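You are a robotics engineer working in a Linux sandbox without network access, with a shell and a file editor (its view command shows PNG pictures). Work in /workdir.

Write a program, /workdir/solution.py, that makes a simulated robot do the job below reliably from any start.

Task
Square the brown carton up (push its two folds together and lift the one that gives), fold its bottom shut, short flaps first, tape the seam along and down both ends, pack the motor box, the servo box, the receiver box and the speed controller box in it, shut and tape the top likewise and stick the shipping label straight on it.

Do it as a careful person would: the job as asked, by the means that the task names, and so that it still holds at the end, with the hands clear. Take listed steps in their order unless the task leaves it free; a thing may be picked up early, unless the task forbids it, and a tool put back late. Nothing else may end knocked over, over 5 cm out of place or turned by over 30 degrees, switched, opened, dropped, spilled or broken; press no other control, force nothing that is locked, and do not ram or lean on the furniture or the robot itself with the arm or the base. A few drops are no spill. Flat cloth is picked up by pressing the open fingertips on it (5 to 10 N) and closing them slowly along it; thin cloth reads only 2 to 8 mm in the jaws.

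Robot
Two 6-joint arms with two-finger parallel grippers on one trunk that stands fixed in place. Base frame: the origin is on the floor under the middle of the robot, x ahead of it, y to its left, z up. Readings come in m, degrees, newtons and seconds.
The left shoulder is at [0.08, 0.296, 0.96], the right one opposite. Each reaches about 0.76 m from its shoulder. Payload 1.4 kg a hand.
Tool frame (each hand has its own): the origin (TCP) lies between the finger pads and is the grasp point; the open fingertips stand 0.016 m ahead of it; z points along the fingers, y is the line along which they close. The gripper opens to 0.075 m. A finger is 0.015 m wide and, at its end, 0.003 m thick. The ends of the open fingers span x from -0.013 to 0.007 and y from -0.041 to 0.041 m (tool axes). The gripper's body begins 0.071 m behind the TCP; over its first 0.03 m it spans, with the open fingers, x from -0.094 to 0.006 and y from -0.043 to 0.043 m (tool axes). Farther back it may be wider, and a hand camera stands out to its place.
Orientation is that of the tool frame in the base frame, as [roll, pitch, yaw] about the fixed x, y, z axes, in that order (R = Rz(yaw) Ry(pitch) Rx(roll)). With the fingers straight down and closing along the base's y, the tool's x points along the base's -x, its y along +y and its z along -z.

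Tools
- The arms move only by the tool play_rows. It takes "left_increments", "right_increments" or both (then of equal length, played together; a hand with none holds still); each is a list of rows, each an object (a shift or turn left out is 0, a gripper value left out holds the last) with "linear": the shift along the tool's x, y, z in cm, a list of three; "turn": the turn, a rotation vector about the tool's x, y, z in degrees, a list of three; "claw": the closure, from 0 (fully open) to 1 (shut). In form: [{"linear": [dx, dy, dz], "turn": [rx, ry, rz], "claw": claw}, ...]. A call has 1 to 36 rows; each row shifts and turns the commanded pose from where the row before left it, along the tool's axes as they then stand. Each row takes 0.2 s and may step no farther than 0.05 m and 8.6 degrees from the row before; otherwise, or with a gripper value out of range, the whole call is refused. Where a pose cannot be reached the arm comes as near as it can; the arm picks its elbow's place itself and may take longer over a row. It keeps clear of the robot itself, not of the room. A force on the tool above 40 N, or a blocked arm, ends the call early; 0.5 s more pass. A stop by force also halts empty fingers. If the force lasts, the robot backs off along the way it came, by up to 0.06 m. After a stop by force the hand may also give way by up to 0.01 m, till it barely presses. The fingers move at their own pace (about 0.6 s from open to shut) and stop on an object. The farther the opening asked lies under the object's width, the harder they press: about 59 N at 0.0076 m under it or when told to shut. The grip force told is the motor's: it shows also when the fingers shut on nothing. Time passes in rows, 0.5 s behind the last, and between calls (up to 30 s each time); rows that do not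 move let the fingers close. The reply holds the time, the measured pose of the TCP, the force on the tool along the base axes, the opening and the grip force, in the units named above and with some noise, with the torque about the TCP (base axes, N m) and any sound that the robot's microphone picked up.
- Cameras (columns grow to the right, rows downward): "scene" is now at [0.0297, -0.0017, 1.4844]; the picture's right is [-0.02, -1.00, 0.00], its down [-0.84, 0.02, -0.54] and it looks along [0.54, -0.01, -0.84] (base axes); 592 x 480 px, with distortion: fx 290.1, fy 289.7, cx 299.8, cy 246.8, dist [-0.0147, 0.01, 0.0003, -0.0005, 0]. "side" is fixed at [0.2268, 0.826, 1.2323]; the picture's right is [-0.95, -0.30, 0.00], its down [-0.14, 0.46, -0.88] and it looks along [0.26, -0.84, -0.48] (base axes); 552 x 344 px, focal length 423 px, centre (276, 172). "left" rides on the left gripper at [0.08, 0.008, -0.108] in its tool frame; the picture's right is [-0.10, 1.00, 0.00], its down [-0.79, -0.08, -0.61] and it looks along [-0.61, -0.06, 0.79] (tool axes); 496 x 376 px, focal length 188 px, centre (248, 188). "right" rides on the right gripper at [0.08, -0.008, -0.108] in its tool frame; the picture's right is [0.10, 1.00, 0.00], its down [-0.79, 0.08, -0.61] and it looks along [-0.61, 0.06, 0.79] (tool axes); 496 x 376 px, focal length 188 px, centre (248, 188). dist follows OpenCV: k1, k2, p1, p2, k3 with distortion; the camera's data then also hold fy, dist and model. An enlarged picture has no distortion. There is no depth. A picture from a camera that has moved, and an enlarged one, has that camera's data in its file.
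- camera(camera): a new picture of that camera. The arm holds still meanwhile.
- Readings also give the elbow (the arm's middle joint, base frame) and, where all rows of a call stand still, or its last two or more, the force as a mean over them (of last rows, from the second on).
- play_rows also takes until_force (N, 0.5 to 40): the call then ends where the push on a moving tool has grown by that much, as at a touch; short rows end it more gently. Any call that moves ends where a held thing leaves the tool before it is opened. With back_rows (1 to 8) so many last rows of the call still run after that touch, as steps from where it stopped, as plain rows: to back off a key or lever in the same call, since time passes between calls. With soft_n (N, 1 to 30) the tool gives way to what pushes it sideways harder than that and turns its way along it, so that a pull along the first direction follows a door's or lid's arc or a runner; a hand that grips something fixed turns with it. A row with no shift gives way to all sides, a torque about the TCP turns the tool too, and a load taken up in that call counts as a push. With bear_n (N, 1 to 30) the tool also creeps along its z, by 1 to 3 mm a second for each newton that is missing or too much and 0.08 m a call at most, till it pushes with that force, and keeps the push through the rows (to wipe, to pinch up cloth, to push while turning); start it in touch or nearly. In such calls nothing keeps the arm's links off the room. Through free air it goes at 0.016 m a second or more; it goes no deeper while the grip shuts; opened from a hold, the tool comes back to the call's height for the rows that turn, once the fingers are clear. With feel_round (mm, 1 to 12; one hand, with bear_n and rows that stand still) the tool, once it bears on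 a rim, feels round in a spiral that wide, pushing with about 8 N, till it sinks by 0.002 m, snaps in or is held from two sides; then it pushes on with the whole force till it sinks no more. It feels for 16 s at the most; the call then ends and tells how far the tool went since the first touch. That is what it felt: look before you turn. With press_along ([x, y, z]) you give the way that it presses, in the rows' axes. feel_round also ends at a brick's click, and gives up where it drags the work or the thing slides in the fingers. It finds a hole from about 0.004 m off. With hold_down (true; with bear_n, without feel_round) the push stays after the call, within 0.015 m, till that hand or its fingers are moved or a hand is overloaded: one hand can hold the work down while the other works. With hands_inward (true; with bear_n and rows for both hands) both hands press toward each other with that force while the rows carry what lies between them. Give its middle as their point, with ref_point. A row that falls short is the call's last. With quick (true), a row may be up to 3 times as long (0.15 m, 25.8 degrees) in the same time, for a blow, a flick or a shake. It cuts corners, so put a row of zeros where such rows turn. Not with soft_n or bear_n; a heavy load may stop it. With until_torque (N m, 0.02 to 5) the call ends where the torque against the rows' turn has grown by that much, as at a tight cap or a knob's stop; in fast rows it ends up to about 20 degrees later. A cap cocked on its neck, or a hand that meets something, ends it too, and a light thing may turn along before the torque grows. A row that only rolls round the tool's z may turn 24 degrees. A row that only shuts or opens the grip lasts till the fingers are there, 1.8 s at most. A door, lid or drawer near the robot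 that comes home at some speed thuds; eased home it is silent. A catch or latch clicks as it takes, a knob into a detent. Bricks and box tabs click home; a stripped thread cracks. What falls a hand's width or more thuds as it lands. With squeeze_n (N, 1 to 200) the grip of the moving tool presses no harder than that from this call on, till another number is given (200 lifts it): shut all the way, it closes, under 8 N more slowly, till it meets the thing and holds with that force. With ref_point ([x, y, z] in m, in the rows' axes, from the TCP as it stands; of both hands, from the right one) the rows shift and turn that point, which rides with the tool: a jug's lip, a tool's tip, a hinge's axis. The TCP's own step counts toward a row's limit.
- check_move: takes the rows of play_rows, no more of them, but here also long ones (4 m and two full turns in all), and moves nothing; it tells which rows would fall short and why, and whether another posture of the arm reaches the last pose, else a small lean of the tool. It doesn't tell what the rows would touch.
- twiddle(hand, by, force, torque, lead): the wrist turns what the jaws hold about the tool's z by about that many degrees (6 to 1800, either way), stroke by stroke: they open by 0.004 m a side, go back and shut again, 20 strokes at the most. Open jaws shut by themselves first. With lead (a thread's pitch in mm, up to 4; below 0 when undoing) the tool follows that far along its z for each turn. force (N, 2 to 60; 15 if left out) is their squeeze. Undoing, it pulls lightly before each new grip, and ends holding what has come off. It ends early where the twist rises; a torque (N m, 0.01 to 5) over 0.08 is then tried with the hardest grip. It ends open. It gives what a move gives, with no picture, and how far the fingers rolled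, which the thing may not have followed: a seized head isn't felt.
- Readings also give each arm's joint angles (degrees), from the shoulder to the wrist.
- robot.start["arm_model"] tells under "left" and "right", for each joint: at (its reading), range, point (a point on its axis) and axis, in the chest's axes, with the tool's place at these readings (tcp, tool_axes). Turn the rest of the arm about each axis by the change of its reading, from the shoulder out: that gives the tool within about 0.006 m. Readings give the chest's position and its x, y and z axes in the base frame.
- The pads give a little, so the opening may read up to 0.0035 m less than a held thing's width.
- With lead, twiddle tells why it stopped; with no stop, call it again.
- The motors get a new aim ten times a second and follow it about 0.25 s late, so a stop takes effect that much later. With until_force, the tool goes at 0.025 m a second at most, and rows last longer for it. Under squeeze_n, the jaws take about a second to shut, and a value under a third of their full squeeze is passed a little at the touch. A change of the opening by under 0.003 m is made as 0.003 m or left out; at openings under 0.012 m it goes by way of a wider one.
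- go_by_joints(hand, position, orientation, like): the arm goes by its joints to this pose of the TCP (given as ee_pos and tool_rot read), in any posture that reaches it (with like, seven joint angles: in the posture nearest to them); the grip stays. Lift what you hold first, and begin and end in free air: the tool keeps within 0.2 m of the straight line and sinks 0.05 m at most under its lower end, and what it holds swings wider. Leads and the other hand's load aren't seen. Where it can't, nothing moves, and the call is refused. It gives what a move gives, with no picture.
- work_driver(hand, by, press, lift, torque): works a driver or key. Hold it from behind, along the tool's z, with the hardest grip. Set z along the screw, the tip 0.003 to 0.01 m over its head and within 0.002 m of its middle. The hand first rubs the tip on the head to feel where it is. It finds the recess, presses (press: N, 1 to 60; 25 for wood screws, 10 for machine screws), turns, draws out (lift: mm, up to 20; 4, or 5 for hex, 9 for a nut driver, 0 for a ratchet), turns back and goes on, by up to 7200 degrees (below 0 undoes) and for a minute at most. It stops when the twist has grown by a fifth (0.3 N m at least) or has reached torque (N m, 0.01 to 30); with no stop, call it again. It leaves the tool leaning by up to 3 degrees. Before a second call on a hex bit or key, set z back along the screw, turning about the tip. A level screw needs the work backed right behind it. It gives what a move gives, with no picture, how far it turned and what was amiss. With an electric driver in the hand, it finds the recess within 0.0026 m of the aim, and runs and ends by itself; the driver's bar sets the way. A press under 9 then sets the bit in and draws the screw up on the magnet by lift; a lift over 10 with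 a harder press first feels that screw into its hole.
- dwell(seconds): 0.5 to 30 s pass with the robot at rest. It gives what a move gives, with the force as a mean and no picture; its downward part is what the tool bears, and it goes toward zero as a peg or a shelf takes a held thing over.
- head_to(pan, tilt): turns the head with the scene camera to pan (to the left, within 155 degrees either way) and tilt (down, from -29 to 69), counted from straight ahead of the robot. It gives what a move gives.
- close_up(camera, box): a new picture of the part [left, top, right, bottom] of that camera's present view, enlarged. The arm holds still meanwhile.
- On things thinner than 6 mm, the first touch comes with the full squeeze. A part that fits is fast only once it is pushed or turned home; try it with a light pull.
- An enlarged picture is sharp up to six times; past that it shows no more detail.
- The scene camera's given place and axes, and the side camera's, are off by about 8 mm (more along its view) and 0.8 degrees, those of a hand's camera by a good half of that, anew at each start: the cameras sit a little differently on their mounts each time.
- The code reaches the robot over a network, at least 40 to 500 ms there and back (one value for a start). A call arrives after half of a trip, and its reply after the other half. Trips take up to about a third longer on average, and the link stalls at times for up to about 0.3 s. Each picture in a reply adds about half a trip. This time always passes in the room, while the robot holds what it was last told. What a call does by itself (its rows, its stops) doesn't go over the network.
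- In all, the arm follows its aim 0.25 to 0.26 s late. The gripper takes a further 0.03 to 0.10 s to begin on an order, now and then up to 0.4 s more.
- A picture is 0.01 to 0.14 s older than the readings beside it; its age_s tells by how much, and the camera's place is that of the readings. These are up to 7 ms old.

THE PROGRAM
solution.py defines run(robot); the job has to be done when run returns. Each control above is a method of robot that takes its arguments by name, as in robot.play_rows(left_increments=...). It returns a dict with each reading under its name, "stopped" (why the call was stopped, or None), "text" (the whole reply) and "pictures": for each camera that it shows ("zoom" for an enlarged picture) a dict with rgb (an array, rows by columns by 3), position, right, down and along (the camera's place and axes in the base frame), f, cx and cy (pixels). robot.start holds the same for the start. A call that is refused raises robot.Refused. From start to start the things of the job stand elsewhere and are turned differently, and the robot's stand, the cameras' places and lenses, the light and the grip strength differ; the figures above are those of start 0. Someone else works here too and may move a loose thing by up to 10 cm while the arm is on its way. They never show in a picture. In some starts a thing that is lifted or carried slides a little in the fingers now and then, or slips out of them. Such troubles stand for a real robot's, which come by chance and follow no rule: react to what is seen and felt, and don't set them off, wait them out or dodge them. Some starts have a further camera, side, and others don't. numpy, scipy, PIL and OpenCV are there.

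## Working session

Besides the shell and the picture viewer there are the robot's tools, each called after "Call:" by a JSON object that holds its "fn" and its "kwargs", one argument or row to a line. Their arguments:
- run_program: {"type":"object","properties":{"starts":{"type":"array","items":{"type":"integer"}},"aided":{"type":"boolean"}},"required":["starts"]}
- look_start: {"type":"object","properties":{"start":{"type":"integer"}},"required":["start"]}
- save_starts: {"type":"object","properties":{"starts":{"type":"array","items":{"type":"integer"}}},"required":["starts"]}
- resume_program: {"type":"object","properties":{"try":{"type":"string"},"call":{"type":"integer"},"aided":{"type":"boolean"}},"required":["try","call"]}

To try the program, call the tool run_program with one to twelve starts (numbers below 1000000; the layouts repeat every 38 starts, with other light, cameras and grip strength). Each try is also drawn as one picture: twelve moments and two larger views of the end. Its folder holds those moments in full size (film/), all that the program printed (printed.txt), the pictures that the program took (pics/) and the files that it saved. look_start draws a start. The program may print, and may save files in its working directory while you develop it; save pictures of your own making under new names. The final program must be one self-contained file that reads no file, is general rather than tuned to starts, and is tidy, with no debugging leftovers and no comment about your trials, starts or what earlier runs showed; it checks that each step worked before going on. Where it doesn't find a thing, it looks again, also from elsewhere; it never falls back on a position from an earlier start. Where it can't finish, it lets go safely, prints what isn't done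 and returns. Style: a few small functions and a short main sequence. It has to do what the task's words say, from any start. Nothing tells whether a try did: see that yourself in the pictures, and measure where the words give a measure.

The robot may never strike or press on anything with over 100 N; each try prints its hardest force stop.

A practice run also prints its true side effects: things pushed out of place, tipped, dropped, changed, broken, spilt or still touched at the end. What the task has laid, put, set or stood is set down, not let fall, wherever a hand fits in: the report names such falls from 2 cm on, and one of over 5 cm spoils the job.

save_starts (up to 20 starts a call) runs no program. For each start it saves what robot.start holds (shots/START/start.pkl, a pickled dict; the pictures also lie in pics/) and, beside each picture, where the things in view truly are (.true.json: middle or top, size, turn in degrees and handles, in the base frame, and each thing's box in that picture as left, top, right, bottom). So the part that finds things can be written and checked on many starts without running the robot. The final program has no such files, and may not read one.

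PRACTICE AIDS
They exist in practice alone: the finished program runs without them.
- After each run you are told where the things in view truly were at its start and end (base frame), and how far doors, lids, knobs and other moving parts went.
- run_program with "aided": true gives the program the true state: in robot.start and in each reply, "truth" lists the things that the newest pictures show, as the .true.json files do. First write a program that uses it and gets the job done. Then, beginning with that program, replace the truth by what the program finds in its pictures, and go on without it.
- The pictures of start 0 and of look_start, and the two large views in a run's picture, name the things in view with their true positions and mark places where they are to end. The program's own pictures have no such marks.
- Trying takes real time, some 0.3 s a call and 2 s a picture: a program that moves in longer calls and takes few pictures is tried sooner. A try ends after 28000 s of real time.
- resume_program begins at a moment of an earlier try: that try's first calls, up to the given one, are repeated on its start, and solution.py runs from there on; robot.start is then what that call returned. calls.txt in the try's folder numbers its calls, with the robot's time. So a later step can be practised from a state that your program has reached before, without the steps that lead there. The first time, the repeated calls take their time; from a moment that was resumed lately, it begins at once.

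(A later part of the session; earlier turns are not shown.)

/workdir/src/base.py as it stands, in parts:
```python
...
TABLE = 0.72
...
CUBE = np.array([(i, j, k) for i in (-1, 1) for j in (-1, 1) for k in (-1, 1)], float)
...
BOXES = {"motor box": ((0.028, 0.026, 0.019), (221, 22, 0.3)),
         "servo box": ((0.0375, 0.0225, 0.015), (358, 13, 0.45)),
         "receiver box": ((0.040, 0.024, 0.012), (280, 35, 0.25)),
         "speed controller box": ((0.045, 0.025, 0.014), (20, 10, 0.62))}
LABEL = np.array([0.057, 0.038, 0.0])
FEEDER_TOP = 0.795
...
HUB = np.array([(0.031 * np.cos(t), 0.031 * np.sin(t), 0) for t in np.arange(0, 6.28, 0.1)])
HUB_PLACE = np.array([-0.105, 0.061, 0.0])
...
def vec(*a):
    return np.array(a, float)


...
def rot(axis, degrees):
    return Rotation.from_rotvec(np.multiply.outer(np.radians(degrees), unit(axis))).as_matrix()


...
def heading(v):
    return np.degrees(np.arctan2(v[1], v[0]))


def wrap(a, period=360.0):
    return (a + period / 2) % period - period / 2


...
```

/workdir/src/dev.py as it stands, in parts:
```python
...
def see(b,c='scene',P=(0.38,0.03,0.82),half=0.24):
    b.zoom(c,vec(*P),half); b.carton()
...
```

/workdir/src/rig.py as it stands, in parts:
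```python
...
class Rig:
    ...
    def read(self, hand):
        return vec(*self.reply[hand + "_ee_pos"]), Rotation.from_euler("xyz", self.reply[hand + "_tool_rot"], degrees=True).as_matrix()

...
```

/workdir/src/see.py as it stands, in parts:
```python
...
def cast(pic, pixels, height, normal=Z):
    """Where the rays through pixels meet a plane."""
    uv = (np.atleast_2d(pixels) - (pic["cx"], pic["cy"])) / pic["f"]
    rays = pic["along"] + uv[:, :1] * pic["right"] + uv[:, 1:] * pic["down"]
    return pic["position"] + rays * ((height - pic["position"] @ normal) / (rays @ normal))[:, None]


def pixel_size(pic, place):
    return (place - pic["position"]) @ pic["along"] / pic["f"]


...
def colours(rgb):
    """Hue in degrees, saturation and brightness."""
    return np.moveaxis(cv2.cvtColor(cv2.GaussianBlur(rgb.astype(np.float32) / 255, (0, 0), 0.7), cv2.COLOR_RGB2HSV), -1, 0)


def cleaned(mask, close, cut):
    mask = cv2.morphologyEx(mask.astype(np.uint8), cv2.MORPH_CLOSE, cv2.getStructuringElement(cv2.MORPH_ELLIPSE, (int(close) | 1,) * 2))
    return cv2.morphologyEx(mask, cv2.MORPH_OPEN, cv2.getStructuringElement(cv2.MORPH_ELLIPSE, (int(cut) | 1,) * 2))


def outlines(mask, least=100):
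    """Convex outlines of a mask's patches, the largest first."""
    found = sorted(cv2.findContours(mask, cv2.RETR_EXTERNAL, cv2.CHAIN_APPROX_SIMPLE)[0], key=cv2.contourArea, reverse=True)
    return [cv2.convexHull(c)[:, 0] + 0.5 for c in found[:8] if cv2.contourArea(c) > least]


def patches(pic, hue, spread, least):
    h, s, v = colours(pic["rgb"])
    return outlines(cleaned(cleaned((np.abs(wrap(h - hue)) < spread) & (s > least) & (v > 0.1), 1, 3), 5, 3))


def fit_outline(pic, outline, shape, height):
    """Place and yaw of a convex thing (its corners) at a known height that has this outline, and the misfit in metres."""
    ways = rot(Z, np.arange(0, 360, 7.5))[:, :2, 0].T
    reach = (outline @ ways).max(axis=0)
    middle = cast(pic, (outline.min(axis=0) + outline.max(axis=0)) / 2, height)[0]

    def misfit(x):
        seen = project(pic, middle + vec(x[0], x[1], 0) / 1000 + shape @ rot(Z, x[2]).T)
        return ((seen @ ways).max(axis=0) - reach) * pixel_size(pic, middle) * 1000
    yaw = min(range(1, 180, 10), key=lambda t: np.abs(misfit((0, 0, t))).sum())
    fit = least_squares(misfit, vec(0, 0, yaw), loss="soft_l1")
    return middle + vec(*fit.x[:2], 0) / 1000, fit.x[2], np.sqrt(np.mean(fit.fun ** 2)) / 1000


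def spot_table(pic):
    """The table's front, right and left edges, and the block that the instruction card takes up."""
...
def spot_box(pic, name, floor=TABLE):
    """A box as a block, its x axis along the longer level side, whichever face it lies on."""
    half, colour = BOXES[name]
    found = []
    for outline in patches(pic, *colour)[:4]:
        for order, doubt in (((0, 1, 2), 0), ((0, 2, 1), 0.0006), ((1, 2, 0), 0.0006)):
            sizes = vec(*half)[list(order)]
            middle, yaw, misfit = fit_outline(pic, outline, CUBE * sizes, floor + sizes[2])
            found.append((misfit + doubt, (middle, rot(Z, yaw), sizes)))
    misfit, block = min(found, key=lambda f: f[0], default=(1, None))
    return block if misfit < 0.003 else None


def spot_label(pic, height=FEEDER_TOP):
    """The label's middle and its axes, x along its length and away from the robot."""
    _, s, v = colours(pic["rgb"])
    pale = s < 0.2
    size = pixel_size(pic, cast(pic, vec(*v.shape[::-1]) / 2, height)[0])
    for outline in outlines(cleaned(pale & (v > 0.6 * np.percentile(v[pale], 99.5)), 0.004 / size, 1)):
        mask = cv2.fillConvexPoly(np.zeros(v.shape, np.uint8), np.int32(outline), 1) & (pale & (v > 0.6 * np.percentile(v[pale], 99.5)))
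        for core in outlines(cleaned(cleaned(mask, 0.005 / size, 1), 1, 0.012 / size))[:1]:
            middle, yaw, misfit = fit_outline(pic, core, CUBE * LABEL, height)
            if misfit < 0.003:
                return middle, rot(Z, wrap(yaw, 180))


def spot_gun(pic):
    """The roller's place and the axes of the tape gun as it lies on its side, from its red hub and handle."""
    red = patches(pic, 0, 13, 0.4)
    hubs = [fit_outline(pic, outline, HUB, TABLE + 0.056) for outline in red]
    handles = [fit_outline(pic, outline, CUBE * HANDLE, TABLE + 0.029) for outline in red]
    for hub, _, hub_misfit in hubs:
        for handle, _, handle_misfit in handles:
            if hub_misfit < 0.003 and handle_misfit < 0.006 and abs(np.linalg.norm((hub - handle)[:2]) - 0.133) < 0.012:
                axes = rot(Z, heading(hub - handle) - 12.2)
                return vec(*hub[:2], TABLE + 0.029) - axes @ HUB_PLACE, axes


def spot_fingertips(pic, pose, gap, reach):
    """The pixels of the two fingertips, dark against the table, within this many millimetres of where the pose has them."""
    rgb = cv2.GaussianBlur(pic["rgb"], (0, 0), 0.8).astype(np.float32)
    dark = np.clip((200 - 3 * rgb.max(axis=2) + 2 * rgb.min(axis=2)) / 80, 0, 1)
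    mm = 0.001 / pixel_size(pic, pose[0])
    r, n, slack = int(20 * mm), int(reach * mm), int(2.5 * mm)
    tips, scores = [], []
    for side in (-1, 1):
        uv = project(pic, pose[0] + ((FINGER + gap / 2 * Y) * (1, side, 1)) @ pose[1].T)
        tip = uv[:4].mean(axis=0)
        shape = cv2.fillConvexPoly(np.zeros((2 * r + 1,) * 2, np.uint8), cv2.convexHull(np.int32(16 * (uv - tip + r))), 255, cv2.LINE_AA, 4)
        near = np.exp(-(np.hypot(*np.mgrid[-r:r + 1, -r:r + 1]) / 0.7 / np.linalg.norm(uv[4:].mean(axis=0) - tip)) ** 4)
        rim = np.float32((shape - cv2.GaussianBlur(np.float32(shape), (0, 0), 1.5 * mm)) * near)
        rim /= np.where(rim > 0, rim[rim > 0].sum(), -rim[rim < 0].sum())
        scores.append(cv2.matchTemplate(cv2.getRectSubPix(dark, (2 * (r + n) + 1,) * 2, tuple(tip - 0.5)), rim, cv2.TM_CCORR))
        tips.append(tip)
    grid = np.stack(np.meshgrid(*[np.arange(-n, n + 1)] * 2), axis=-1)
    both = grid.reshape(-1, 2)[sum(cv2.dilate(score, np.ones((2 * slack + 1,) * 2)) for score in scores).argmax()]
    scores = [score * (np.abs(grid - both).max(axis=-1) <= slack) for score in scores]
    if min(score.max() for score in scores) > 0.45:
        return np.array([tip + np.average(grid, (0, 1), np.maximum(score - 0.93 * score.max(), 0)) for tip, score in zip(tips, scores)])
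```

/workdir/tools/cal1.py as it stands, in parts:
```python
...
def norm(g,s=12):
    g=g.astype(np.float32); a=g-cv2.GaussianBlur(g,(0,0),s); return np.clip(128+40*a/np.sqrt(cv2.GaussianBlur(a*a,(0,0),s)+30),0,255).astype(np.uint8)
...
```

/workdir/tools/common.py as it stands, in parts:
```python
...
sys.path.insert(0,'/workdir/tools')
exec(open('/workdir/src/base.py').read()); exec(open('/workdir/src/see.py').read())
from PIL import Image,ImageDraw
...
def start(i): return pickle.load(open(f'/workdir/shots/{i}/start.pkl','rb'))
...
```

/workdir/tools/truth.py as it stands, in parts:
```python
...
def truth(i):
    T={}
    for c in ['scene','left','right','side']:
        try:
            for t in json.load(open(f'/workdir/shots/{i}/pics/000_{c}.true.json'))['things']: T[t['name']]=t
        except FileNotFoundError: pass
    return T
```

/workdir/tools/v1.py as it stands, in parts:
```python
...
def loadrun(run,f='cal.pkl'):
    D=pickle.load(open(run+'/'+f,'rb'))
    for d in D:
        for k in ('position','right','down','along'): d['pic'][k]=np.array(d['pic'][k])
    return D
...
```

View /workdir/v/b.png

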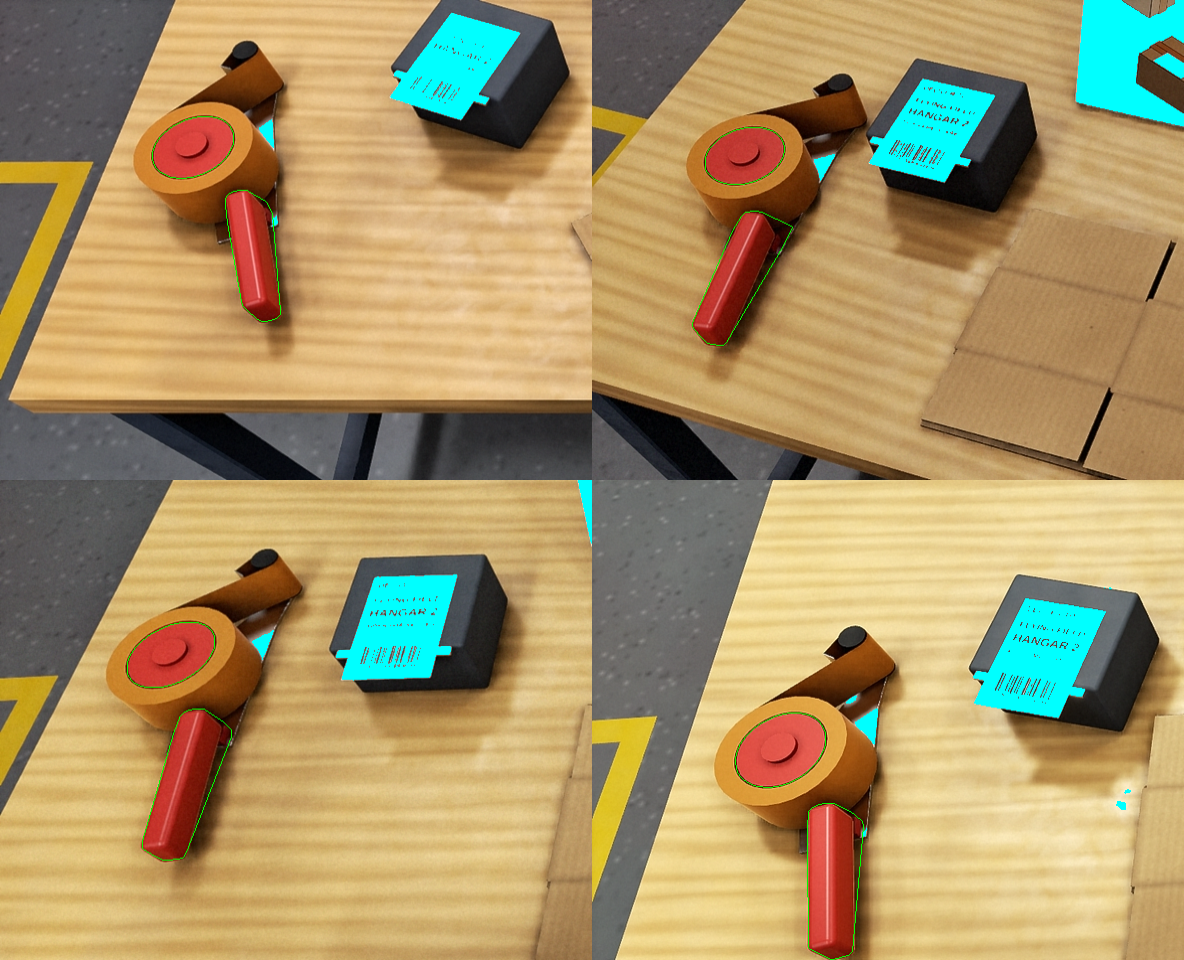

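```bash
cd /workdir && python3 - <<'E'
s=open('src/see.py').read()
a=s.index('def patches'); b=s.index('def fit_outline')
s=s[:a]+'''def coloured(pic, hue, spread, least):
    h, s, v = colours(pic["rgb"])
    return cleaned(cleaned((np.abs(wrap(h - hue)) < spread) & (s > least) & (v > 0.1), 1, 3), 5, 3)


'''+s[b:]
s=s.replace("for outline in patches(pic, *colour)[:4]:","for outline in outlines(coloured(pic, *colour))[:4]:")
a=s.index('def spot_label'); b=s.index('def spot_fingertips')
s=s[:a]+'''def spot_label(pic, height=FEEDER_TOP):
    """The label's middle and its axes, x along its length and away from the robot."""
    _, s, v = colours(pic["rgb"])
    mm = 0.001 / pixel_size(pic, cast(pic, vec(*v.shape[::-1]) / 2, height)[0])
    white = (s < 0.2) & (v > 0.6 * np.percentile(v * (s < 0.2), 99.7))
    for outline in outlines(cleaned(white, 7 * mm, 14 * mm)):
        middle, yaw, misfit = fit_outline(pic, outline, CUBE * LABEL, height, 7 * mm)
        if misfit < 0.003:
            return middle, rot(Z, wrap(yaw, 180))


def spot_gun(pic):
    """The roller's place and the axes of the tape gun as it lies on its side, from its red hub and handle."""
    red = coloured(pic, 0, 13, 0.4)
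    for outline in outlines(red):
        hub, _, misfit = fit_outline(pic, outline, HUB, TABLE + 0.056)
        hub[2] = TABLE + 0.029
        spokes = cast(pic, np.argwhere(red)[:, ::-1] + 0.5, hub[2]) - hub
        handle = spokes[np.abs(np.linalg.norm(spokes, axis=1) - 0.15) < 0.022]
        if misfit < 0.003 and len(handle) * pixel_size(pic, hub) ** 2 > 0.0005:
            axes = rot(Z, heading(-np.median(handle, axis=0)) - 10.8)
            return hub - axes @ HUB_PLACE, axes


'''+s[b:]
s=s.replace("def fit_outline(pic, outline, shape, height):","def fit_outline(pic, outline, shape, height):").replace(", height, 7 * mm)",", height)")
open('src/see.py','w').write(s)
E
cat > tools/v2.py <<'E'
exec(open('/workdir/tools/v1.py').read().rsplit("if __name__",1)[0])
for run in sorted(glob.glob('runs/072_*')):
    D=loadrun(run); T={t['name']:t for d in D for t in d['truth']}; T.update(truth(int(run.split('start')[1])))
    pic=D[1]['pic']; h,s,v=colours(pic['rgb']); white = (s < 0.2) & (v > 0.6 * np.percentile(v * (s < 0.2), 99.7))
    print([cv2.minAreaRect(np.float32(cast(pic,o,0.795)[:,:2]*1000)) for o in outlines(cleaned(white,7,13))],T['shipping label']['size'])
    l=spot_label(D[1]['pic']); g=spot_gun(D[1]['pic']); t=T['shipping label']; print('  label',l and (l[0]-t['centre'],heading(l[1][:,0])-t['yaw']-90))
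    t=T.get('red tape gun'); print('  gun',g and t and (g[0]-g[1]@vec(0.1415,-0.0505,0)-t['centre'],heading(g[1][:,0])-t['yaw']))
    for n in BOXES:
        b=spot_box(D[3]['pic'],n); print('  ',n,b and ((b[0]-T[n]['centre']),wrap(heading(b[1][:,0])-T[n]['yaw'],180).round(1),b[2]))
for i in range(38):
    r=spot_table(start(i)['pictures']['scene']); t=truth(i).get('carton leaflet'); print(i,r and (np.round(r[0],3),r[1][0],round(heading(r[1][1][:,0])),r[1][2][1].round(3)),t and (t['centre'],t['yaw']+90))
E
python3 tools/v2.py 2>&1 | sed 's/np.float64//g; s/array//g'
```

```text
[((664.0173950195312, 344.7196350097656), (82.59648132324219, 114.63567352294922), 69.84172058105469)] [0.076, 0.114, 0.0]
  label None
  gun None
   motor box (([-0.0028, -0.0058,  0.    ]), (0.5), ([0.028, 0.026, 0.019]))
   servo box None
   receiver box (([-0.0045, -0.0064,  0.    ]), (2.9), ([0.04 , 0.024, 0.012]))
   speed controller box (([-0.0063, -0.0049,  0.    ]), (0.7), ([0.045, 0.025, 0.014]))
[((735.063720703125, 326.1768493652344), (174.38720703125, 100.29248046875), 18.320556640625), ((595.6118774414062, 468.22052001953125), (113.20980834960938, 82.22075653076172), 0.39924365282058716), ((740.6092529296875, 284.5290832519531), (34.579627990722656, 16.962604522705078), 64.6014175415039), ((526.4784545898438, 543.2139892578125), (14.938364028930664, 11.696005821228027), 61.039005279541016)] [0.076, 0.114, 0.0]
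  label None
  gun None
   motor box (([-0.0039,  0.0021,  0.    ]), (0.2), ([0.028, 0.026, 0.019]))
   servo box (([-0.0074,  0.0031,  0.    ]), (3.3), ([0.0375, 0.0225, 0.015 ]))
   receiver box None
   speed controller box None
[((561.191162109375, 376.66912841796875), (86.9077377319336, 116.72693634033203), 88.32820892333984), ((706.9708251953125, 225.6496124267578), (58.16889572143555, 13.171957015991211), 5.37858772277832), ((550.1510620117188, 497.78887939453125), (15.998557090759277, 10.947157859802246), 46.05543899536133)] [0.076, 0.114, 0.0]
  label (([ 0.0066, -0.0003,  0.    ]), (1.0058420052158255))
  gun None
   motor box (([-0.0029, -0.0025,  0.    ]), (-89.6), ([0.028, 0.026, 0.019]))
   servo box (([-0.0062,  0.0002,  0.    ]), (2.1), ([0.0375, 0.0225, 0.015 ]))
   receiver box (([-0.0031, -0.0006,  0.    ]), (-1.8), ([0.04 , 0.024, 0.012]))
   speed controller box (([-0.0045, -0.0015,  0.    ]), (1.1), ([0.045, 0.025, 0.014]))
[((524.4948120117188, 324.3697814941406), (87.28485107421875, 116.62006378173828), 75.00772094726562), ((464.0251770019531, 461.22662353515625), (21.65627098083496, 16.2524356842041), 44.68967056274414)] [0.076, 0.114, 0.0]
  label (([0.0053, 0.0052, 0.    ]), (1.5382769565541707))
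  gun None
   motor box (([0.004 , 0.0072, 0.009 ]), (0.3), ([0.026, 0.019, 0.028]))
   servo box (([0.0095, 0.0035, 0.    ]), (1.3), ([0.0375, 0.0225, 0.015 ]))
   receiver box (([0.0095, 0.0038, 0.    ]), (1.7), ([0.04 , 0.024, 0.012]))
   speed controller box (([0.0061, 0.003 , 0.    ]), (0.1), ([0.045, 0.025, 0.014]))
0 (([ 0.244, -0.44 ,  0.788]), ([0.7781, 0.1472, 0.835 ]), 6, (0.189)) None
1 (([ 0.344, -0.484,  0.668]), ([0.8668, 0.0291, 0.835 ]), -3, (0.22)) None
2 (([ 0.248, -0.588,  0.578]), ([0.6199, 0.5816, 0.835 ]), 25, (0.014)) None
3 (([ 0.256, -0.52 ,  0.642]), ([0.629 , 0.6912, 0.835 ]), 25, (0.017)) None
4 (([ 0.268, -0.44 ,  0.564]), ([0.6372, 0.7034, 0.835 ]), 25, (0.021)) None
5 (([ 0.188, -0.472,  0.605]), ([0.5599, 0.6896, 0.835 ]), 25, (0.014)) None
6 (([ 0.212, -0.504,  0.484]), ([0.5907, 0.6282, 0.835 ]), 25, (0.017)) None
7 (([ 0.248, -0.576,  0.616]), ([0.7603, 0.0673, 0.835 ]), 10, (0.219)) None
8 (([ 0.272, -0.528,  0.476]), ([0.6973, 0.475 , 0.835 ]), 25, (0.183)) None
9 (([ 0.248, -0.48 ,  0.644]), ([0.6199, 0.6416, 0.835 ]), 25, (0.014)) None
10 (([ 0.248, -0.516,  0.68 ]), ([0.7695, 0.0489, 0.835 ]), -1, (0.222)) None
11 (([ 0.24 , -0.468,  0.586]), ([0.6084, 0.7211, 0.835 ]), 25, (0.023)) None
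12 (([ 0.3  , -0.372,  0.752]), ([0.817, 0.194, 0.835]), 0, (0.218)) None
13 (([ 0.232, -0.506,  0.656]), ([0.701, 0.084, 0.835]), 0, (0.136)) None
14 (([ 0.252, -0.42 ,  0.747]), ([0.7683, 0.1496, 0.835 ]), -4, (0.222)) None
15 (([ 0.252, -0.48 ,  0.532]), ([0.6196, 0.6587, 0.835 ]), 25, (0.025)) None
16 (([ 0.272, -0.38 ,  0.596]), ([0.6404, 0.8091, 0.835 ]), 25, (0.023)) None
17 (([ 0.268, -0.56 ,  0.72 ]), ([ 0.7784, -0.0558,  0.835 ]), 8, (0.222)) None
18 (([ 0.212, -0.532,  0.536]), ([0.6067, 0.6842, 0.835 ]), 25, (0.017)) None
19 (([ 0.308, -0.512,  0.526]), ([0.6699, 0.611 , 0.835 ]), 25, (0.038)) None
20 (([ 0.256, -0.532,  0.656]), ([0.629 , 0.6832, 0.835 ]), 25, (0.017)) None
21 (([ 0.264, -0.428,  0.784]), ([0.77  , 0.2198, 0.835 ]), 5, (0.142)) None
22 (([ 0.3 , -0.54,  0.64]), ([ 0.8095, -0.0099,  0.835 ]), -5, (0.189)) None
23 (([ 0.26 , -0.416,  0.788]), ([0.7395, 0.0124, 0.835 ]), 8, (0.221)) None
24 (([ 0.284, -0.428,  0.746]), ([0.7552, 0.0595, 0.835 ]), 5, (0.223)) None
25 (([ 0.26 , -0.432,  0.768]), ([0.6319, 0.7816, 0.835 ]), 25, (0.014)) None
26 (([ 0.296, -0.504,  0.667]), ([0.813, 0.058, 0.835]), 0, (0.222)) None
27 (([ 0.296, -0.436,  0.614]), ([0.6602, 0.7222, 0.835 ]), 25, (0.038)) None
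28 (([ 0.256, -0.512,  0.606]), ([0.7522, 0.1315, 0.835 ]), 3, (0.14)) None
29 (([ 0.308, -0.416,  0.698]), ([0.821, 0.146, 0.835]), 0, (0.218)) None
30 (([ 0.312, -0.488,  0.58 ]), ([ 0.7444, -0.0019,  0.835 ]), -8, (0.22)) None
31 (([ 0.328, -0.46 ,  0.768]), ([0.8084, 0.0833, 0.835 ]), -12, (0.222)) None
32 (([ 0.348, -0.52 ,  0.688]), ([0.8861, 0.0991, 0.835 ]), 1, (0.182)) None
33 (([ 0.348, -0.444,  0.776]), ([0.7084, 0.8423, 0.835 ]), 25, (0.042)) None
34 (([ 0.256, -0.404,  0.734]), ([0.7628, 0.099 , 0.835 ]), 1, (0.218)) None
35 (([ 0.312, -0.424,  0.784]), ([0.8352, 0.1511, 0.835 ]), 1, (0.222)) None
36 (([ 0.292, -0.512,  0.608]), ([0.6638, 0.6063, 0.835 ]), 4, (0.258)) None
37 (([ 0.224, -0.517,  0.46 ]), ([0.601, 0.436, 0.835]), 0, (0.136)) None
```

```bash
cd /workdir; ls; ls src exp tools; cat build.sh; cat src/base.py; cat src/body.py
```

```text
__pycache__
build.sh
exp
old
pics
runs
shots
solution.py
src
start0
tools
v
exp:
e1.py
e10.py
e11.py
e12.py
e13.py
e14.py
e15.py
e16.py
e17.py
e18.py
e19.py
e2.py
e20.py
e21.py
e22.py
e23.py
e24.py
e25.py
e26.py
e27.py
e28.py
e29.py
e3.py
e30.py
e31.py
e32.py
e33.py
e34.py
e35.py
e36.py
e37.py
e38.py
e39.py
e4.py
e40.py
e41.py
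e5.py
e6.py
e7.py
e8.py
e9.py
lib1.py
lib2.py
lib3.py
lib4.py

src:
base.py
body.py
dev.py
dev_old.py
rig.py
see.py
vision0.py

tools:
bodyfit.py
cal1.py
cal2.py
cal3.py
cal4.py
cal5.py
cal6.py
cal7.py
cal8.py
cal9.py
col1.py
common.py
k1.py
k10.py
k11.py
k12.py
k13.py
k14.py
k15.py
k16.py
k17.py
k18.py
k19.py
k2.py
k3.py
k4.py
k5.py
k6.py
k7.py
k8.py
k9.py
lay.py
montage.py
scan.py
show.sh
truth.py
v1.py
v2.py
#!/bin/sh
cd /workdir; cat src/base.py src/body.py src/vision0.py src/rig.py src/dev.py "$@" > solution.py; python3 -m py_compile solution.py; date
import numpy as np
import cv2
from scipy.optimize import least_squares
from scipy.spatial.distance import cdist
from scipy.spatial.transform import Rotation, Slerp

TABLE = 0.72
HANDS = ("left", "right")
OTHER = {"left": "right", "right": "left"}
SIDE = {"left": 1.0, "right": -1.0}
X, Y, Z = np.eye(3)
DOWN = np.diag([-1.0, 1.0, -1.0])
CUBE = np.array([(i, j, k) for i in (-1, 1) for j in (-1, 1) for k in (-1, 1)], float)
# name: half sizes, and the hue, its spread and the least saturation of the colour
BOXES = {"motor box": ((0.028, 0.026, 0.019), (221, 22, 0.3)),
         "servo box": ((0.0375, 0.0225, 0.015), (358, 13, 0.45)),
         "receiver box": ((0.040, 0.024, 0.012), (280, 35, 0.25)),
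         "speed controller box": ((0.045, 0.025, 0.014), (20, 10, 0.62))}
LABEL = np.array([0.057, 0.038, 0.0])
FEEDER_TOP = 0.795
# the tape gun, in axes at its roller: x from the handle to the roller, y toward the roll
HUB = np.array([(0.031 * np.cos(t), 0.031 * np.sin(t), 0) for t in np.arange(0, 6.28, 0.1)])
HUB_PLACE = np.array([-0.105, 0.061, 0.0])
HANDLE = np.array([0.059, 0.0095, 0.016])
OPEN = 0.075
TIP = np.array([0.0005, 0.0, 0.0155])
FINGER = np.array([(x, y, z) for xs, thick, z in (((-0.0048, 0.0058), 0.0021, 0.015), ((-0.0267, 0.006), 0.0066, -0.01))
                   for x in xs for y in (0.0004, 0.0004 + thick)])
STIFFNESS = np.array([350.0, 400, 350, 14, 14, 12])
JOINT_LOW = np.array([-148.0, -88, 2, -88, 2, -118])
JOINT_HIGH = np.array([173.0, 118, 175, 88, 178, 118])


class Trouble(Exception):
    """A step could not be done."""


def sind(degrees):
    return np.sin(np.radians(degrees))


def cosd(degrees):
    return np.cos(np.radians(degrees))


def vec(*a):
    return np.array(a, float)


def unit(v):
    return np.asarray(v, float) / np.linalg.norm(v)


def rot(axis, degrees):
    return Rotation.from_rotvec(np.multiply.outer(np.radians(degrees), unit(axis))).as_matrix()


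def turn_of(R):
    return Rotation.from_matrix(R).as_rotvec(degrees=True)


def heading(v):
    return np.degrees(np.arctan2(v[1], v[0]))


def wrap(a, period=360.0):
    return (a + period / 2) % period - period / 2


def frame(z, x=None, y=None):
    """Tool orientation with the fingers along z and its x (or y) axis as near as possible to the one given."""
    z = unit(z)
    if x is None:
        x = np.cross(y, z)
    x = unit(x - (x @ z) * z)
    return np.column_stack([x, np.cross(z, x), z])


def joints_for(hand, p, R):
    """The six joint angles for a tool pose, or None when it is too far."""
    s = SIDE[hand]
    w = p - 0.1663 * R[:, 2] - 0.044 * R[:, 0] - vec(0.06, 0.3 * s, 0.96)
    pan = np.degrees(np.arctan2(w[1], w[0]))
    local = rot(Z, -pan) @ R
    swing = np.degrees(np.arcsin(np.clip(local[1, 2], -1, 1)))
    pitch = np.arctan2(-local[2, 2], local[0, 2])
    rest = (rot(Y, np.degrees(pitch)) @ rot(Z, swing)).T @ local
    roll = np.degrees(np.arctan2(rest[2, 1], rest[1, 1]))
    r, h = np.hypot(w[0], w[1]) - 0.02 - 0.074 * np.cos(pitch), w[2] + 0.074 * np.sin(pitch)
    upper, fore = 0.264, np.hypot(0.245, 0.06)
    c = (r * r + h * h - upper ** 2 - fore ** 2) / (2 * upper * fore)
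    if abs(c) > 1:
        return None
    bend = np.arccos(c)
    shoulder = np.degrees(np.arctan2(r, h) - np.arctan2(fore * np.sin(bend), upper + fore * np.cos(bend)))
    elbow = np.degrees(bend + np.arctan2(0.06, 0.245))
    return vec(-s * pan, shoulder, elbow, np.degrees(pitch) - shoulder - elbow + 90, 90 + s * swing, -s * roll)


def margin(hand, p, R):
    """Degrees left to the nearest joint limit (or to the stretched elbow); below 0 the pose is out of reach."""
    q = joints_for(hand, p, R)
    if q is None:
        return -90.0
    return min((q - JOINT_LOW).min(), (JOINT_HIGH - q).min(), q[2] - 22)


def links(hand, q):
    """Origins and axes of the upper arm, the forearm, the wrist link and the tool, for one or many postures."""
    s, q = SIDE[hand], np.transpose(q)
    plane = rot(Z, -s * q[0])
    upper = plane @ rot(Y, q[1])
    fore = upper @ rot(Y, q[2] - 90)
    link = fore @ rot(Y, q[3])
    R = link @ rot(Z, s * (q[4] - 90)) @ rot(Y, 90) @ rot(Z, -s * q[5])
    elbow = vec(0.06, 0.3 * s, 0.96) + plane @ (0.02 * X) + upper @ (0.264 * Z)
    knuckle = elbow + fore @ vec(0.245, 0, 0.06)
    wrist = knuckle + link @ (0.074 * X)
    return (elbow, upper), (knuckle, fore), (wrist, link), (wrist + R @ vec(0.044, 0, 0.1663), R)


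def pose_at(hand, q):
    return links(hand, q)[-1]


LEVEL = np.eye(3)
TABLE_BLOCK = vec(0.6, 0.1, 0.36), LEVEL, vec(0.5, 0.8, 0.36)
FIXED = [(vec(0.04, 0, 0.5), LEVEL, vec(0.123, 0.44, 0.358)), (vec(-0.06, 0, 1.2), LEVEL, vec(0.04, 0.04, 0.4)),
         (vec(0.045, 0.3, 0.9), LEVEL, vec(0.062, 0.062, 0.052)), (vec(0.045, -0.3, 0.9), LEVEL, vec(0.062, 0.062, 0.052)),
         (vec(0.75, -0.8, 1.0), LEVEL, vec(0.3, 0.24, 0.5)), (vec(1.1, 0, 1.0), LEVEL, vec(0.2, 1.0, 0.5))]


def arm_balls(hand, q, gap=0.0, load=()):
    """The arm in one or many postures as balls (x, y, z, radius), fingers first, with what it holds last."""
    tool = [(-0.003, y * (gap / 2 + 0.002), 0.010, 0.006) for y in (-1, 1)]
    tool += [(x, y * (gap / 2 + 0.003), z, 0.010) for y in (-1, 1)
             for x, z in ((-0.005, -0.008), (-0.004, -0.03), (-0.024, -0.03), (-0.004, -0.055), (-0.03, -0.055), (-0.052, -0.055))]
    tool += [(x, y, -0.086, 0.017) for x in (-0.011, -0.044, -0.077) for y in (-0.028, 0, 0.028)]
    tool += [(-0.044, 0, z, 0.033) for z in (-0.115, -0.14, -0.166)]
    tool += [(0.02, 0, -0.125, 0.008), (0.05, 0, -0.122, 0.008), (0.088, 0, -0.118, 0.02)]
    wrist = [(0, 0, 0.062, 0.038), (-0.04, 0, 0.045, 0.035), (-0.074, 0, 0, 0.045)]
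    fore = [(-t, 0, 0, 0.04) for t in (0.05, 0.1, 0.15, 0.2)]
    upper = [(0, 0, 0, 0.05), (0, 0, -0.08, 0.045)]
    frames = links(hand, np.atleast_2d(q))
    balls = []
    for k, local in ((3, tool), (2, wrist), (1, fore), (0, upper), (3, load)):
        (p, R), local = frames[k], np.reshape(local, (-1, 4))
        middles = p[:, None] + local[:, :3] @ R.transpose(0, 2, 1)
        balls.append(np.concatenate([middles, np.broadcast_to(local[:, 3:], middles.shape[:2] + (1,))], axis=2))
    return np.concatenate(balls, axis=1)


def clearance(balls, blocks, others=None):
    """For each posture, the least distance from its balls to any block (middle, axes, half sizes) or other ball."""
    least = np.ones(balls.shape[:-1])
    for middle, axes, half in blocks:
        out = np.abs((balls[..., :3] - middle) @ axes) - half
        least = np.minimum(least, np.linalg.norm(np.maximum(out, 0), axis=-1) + np.minimum(out.max(axis=-1), 0))
    if others is not None:
        apart = cdist(balls[..., :3].reshape(-1, 3), others[:, :3]) - others[:, 3]
        least = np.minimum(least, apart.min(axis=1).reshape(least.shape))
    return (least - balls[..., 3]).min(axis=-1)


def stride(a, b, step=2.0):
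    return np.linspace(a, b, int(np.abs(b - a).max() / step) + 2)


def find_route(start, goal, room, keep=0.025):
    """Postures from start to goal, joined by straight lines in the joints, along which room(postures) stays clear."""
    ends = np.array([start, goal])
    tight = np.minimum(room(ends) - 0.002, keep)

    def free(a, b):
        way = stride(a, b)
        need = np.min([t + 0.0008 * np.abs(way - end).max(axis=1) for t, end in zip(tight, ends)], axis=0)
        return (room(way) >= np.minimum(need, keep)).all()
    if free(start, goal):
        return [start, goal]
    dice = np.random.default_rng(0)
    trees = [[start]], [[goal]]
    for turn in range(1500):
        grown, other = trees[turn % 2], trees[1 - turn % 2]
        aim = np.clip(start + (goal - start) * dice.uniform() + dice.normal(0, 15 + turn / 25, 6), JOINT_LOW + 8, JOINT_HIGH - 8)
        aim[2] = max(aim[2], 28)
        way = min(grown, key=lambda w: np.linalg.norm(w[-1] - aim))
        aim = way[-1] + (aim - way[-1]) * min(1, 30 / np.linalg.norm(aim - way[-1]))
        if not free(way[-1], aim):
            continue
        grown.append(way + [aim])
        back = min(other, key=lambda w: np.linalg.norm(w[-1] - aim))
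        if free(aim, back[-1]):
            way = (way + [aim] + back[::-1])[::1 - 2 * (turn % 2)]
            short, k = [start], 0
            while k < len(way) - 1:
                k = next(j for j in range(len(way) - 1, k, -1) if j == k + 1 or free(way[k], way[j]))
                short.append(way[k])
            return short
    raise Trouble("no free way for the arm")
```

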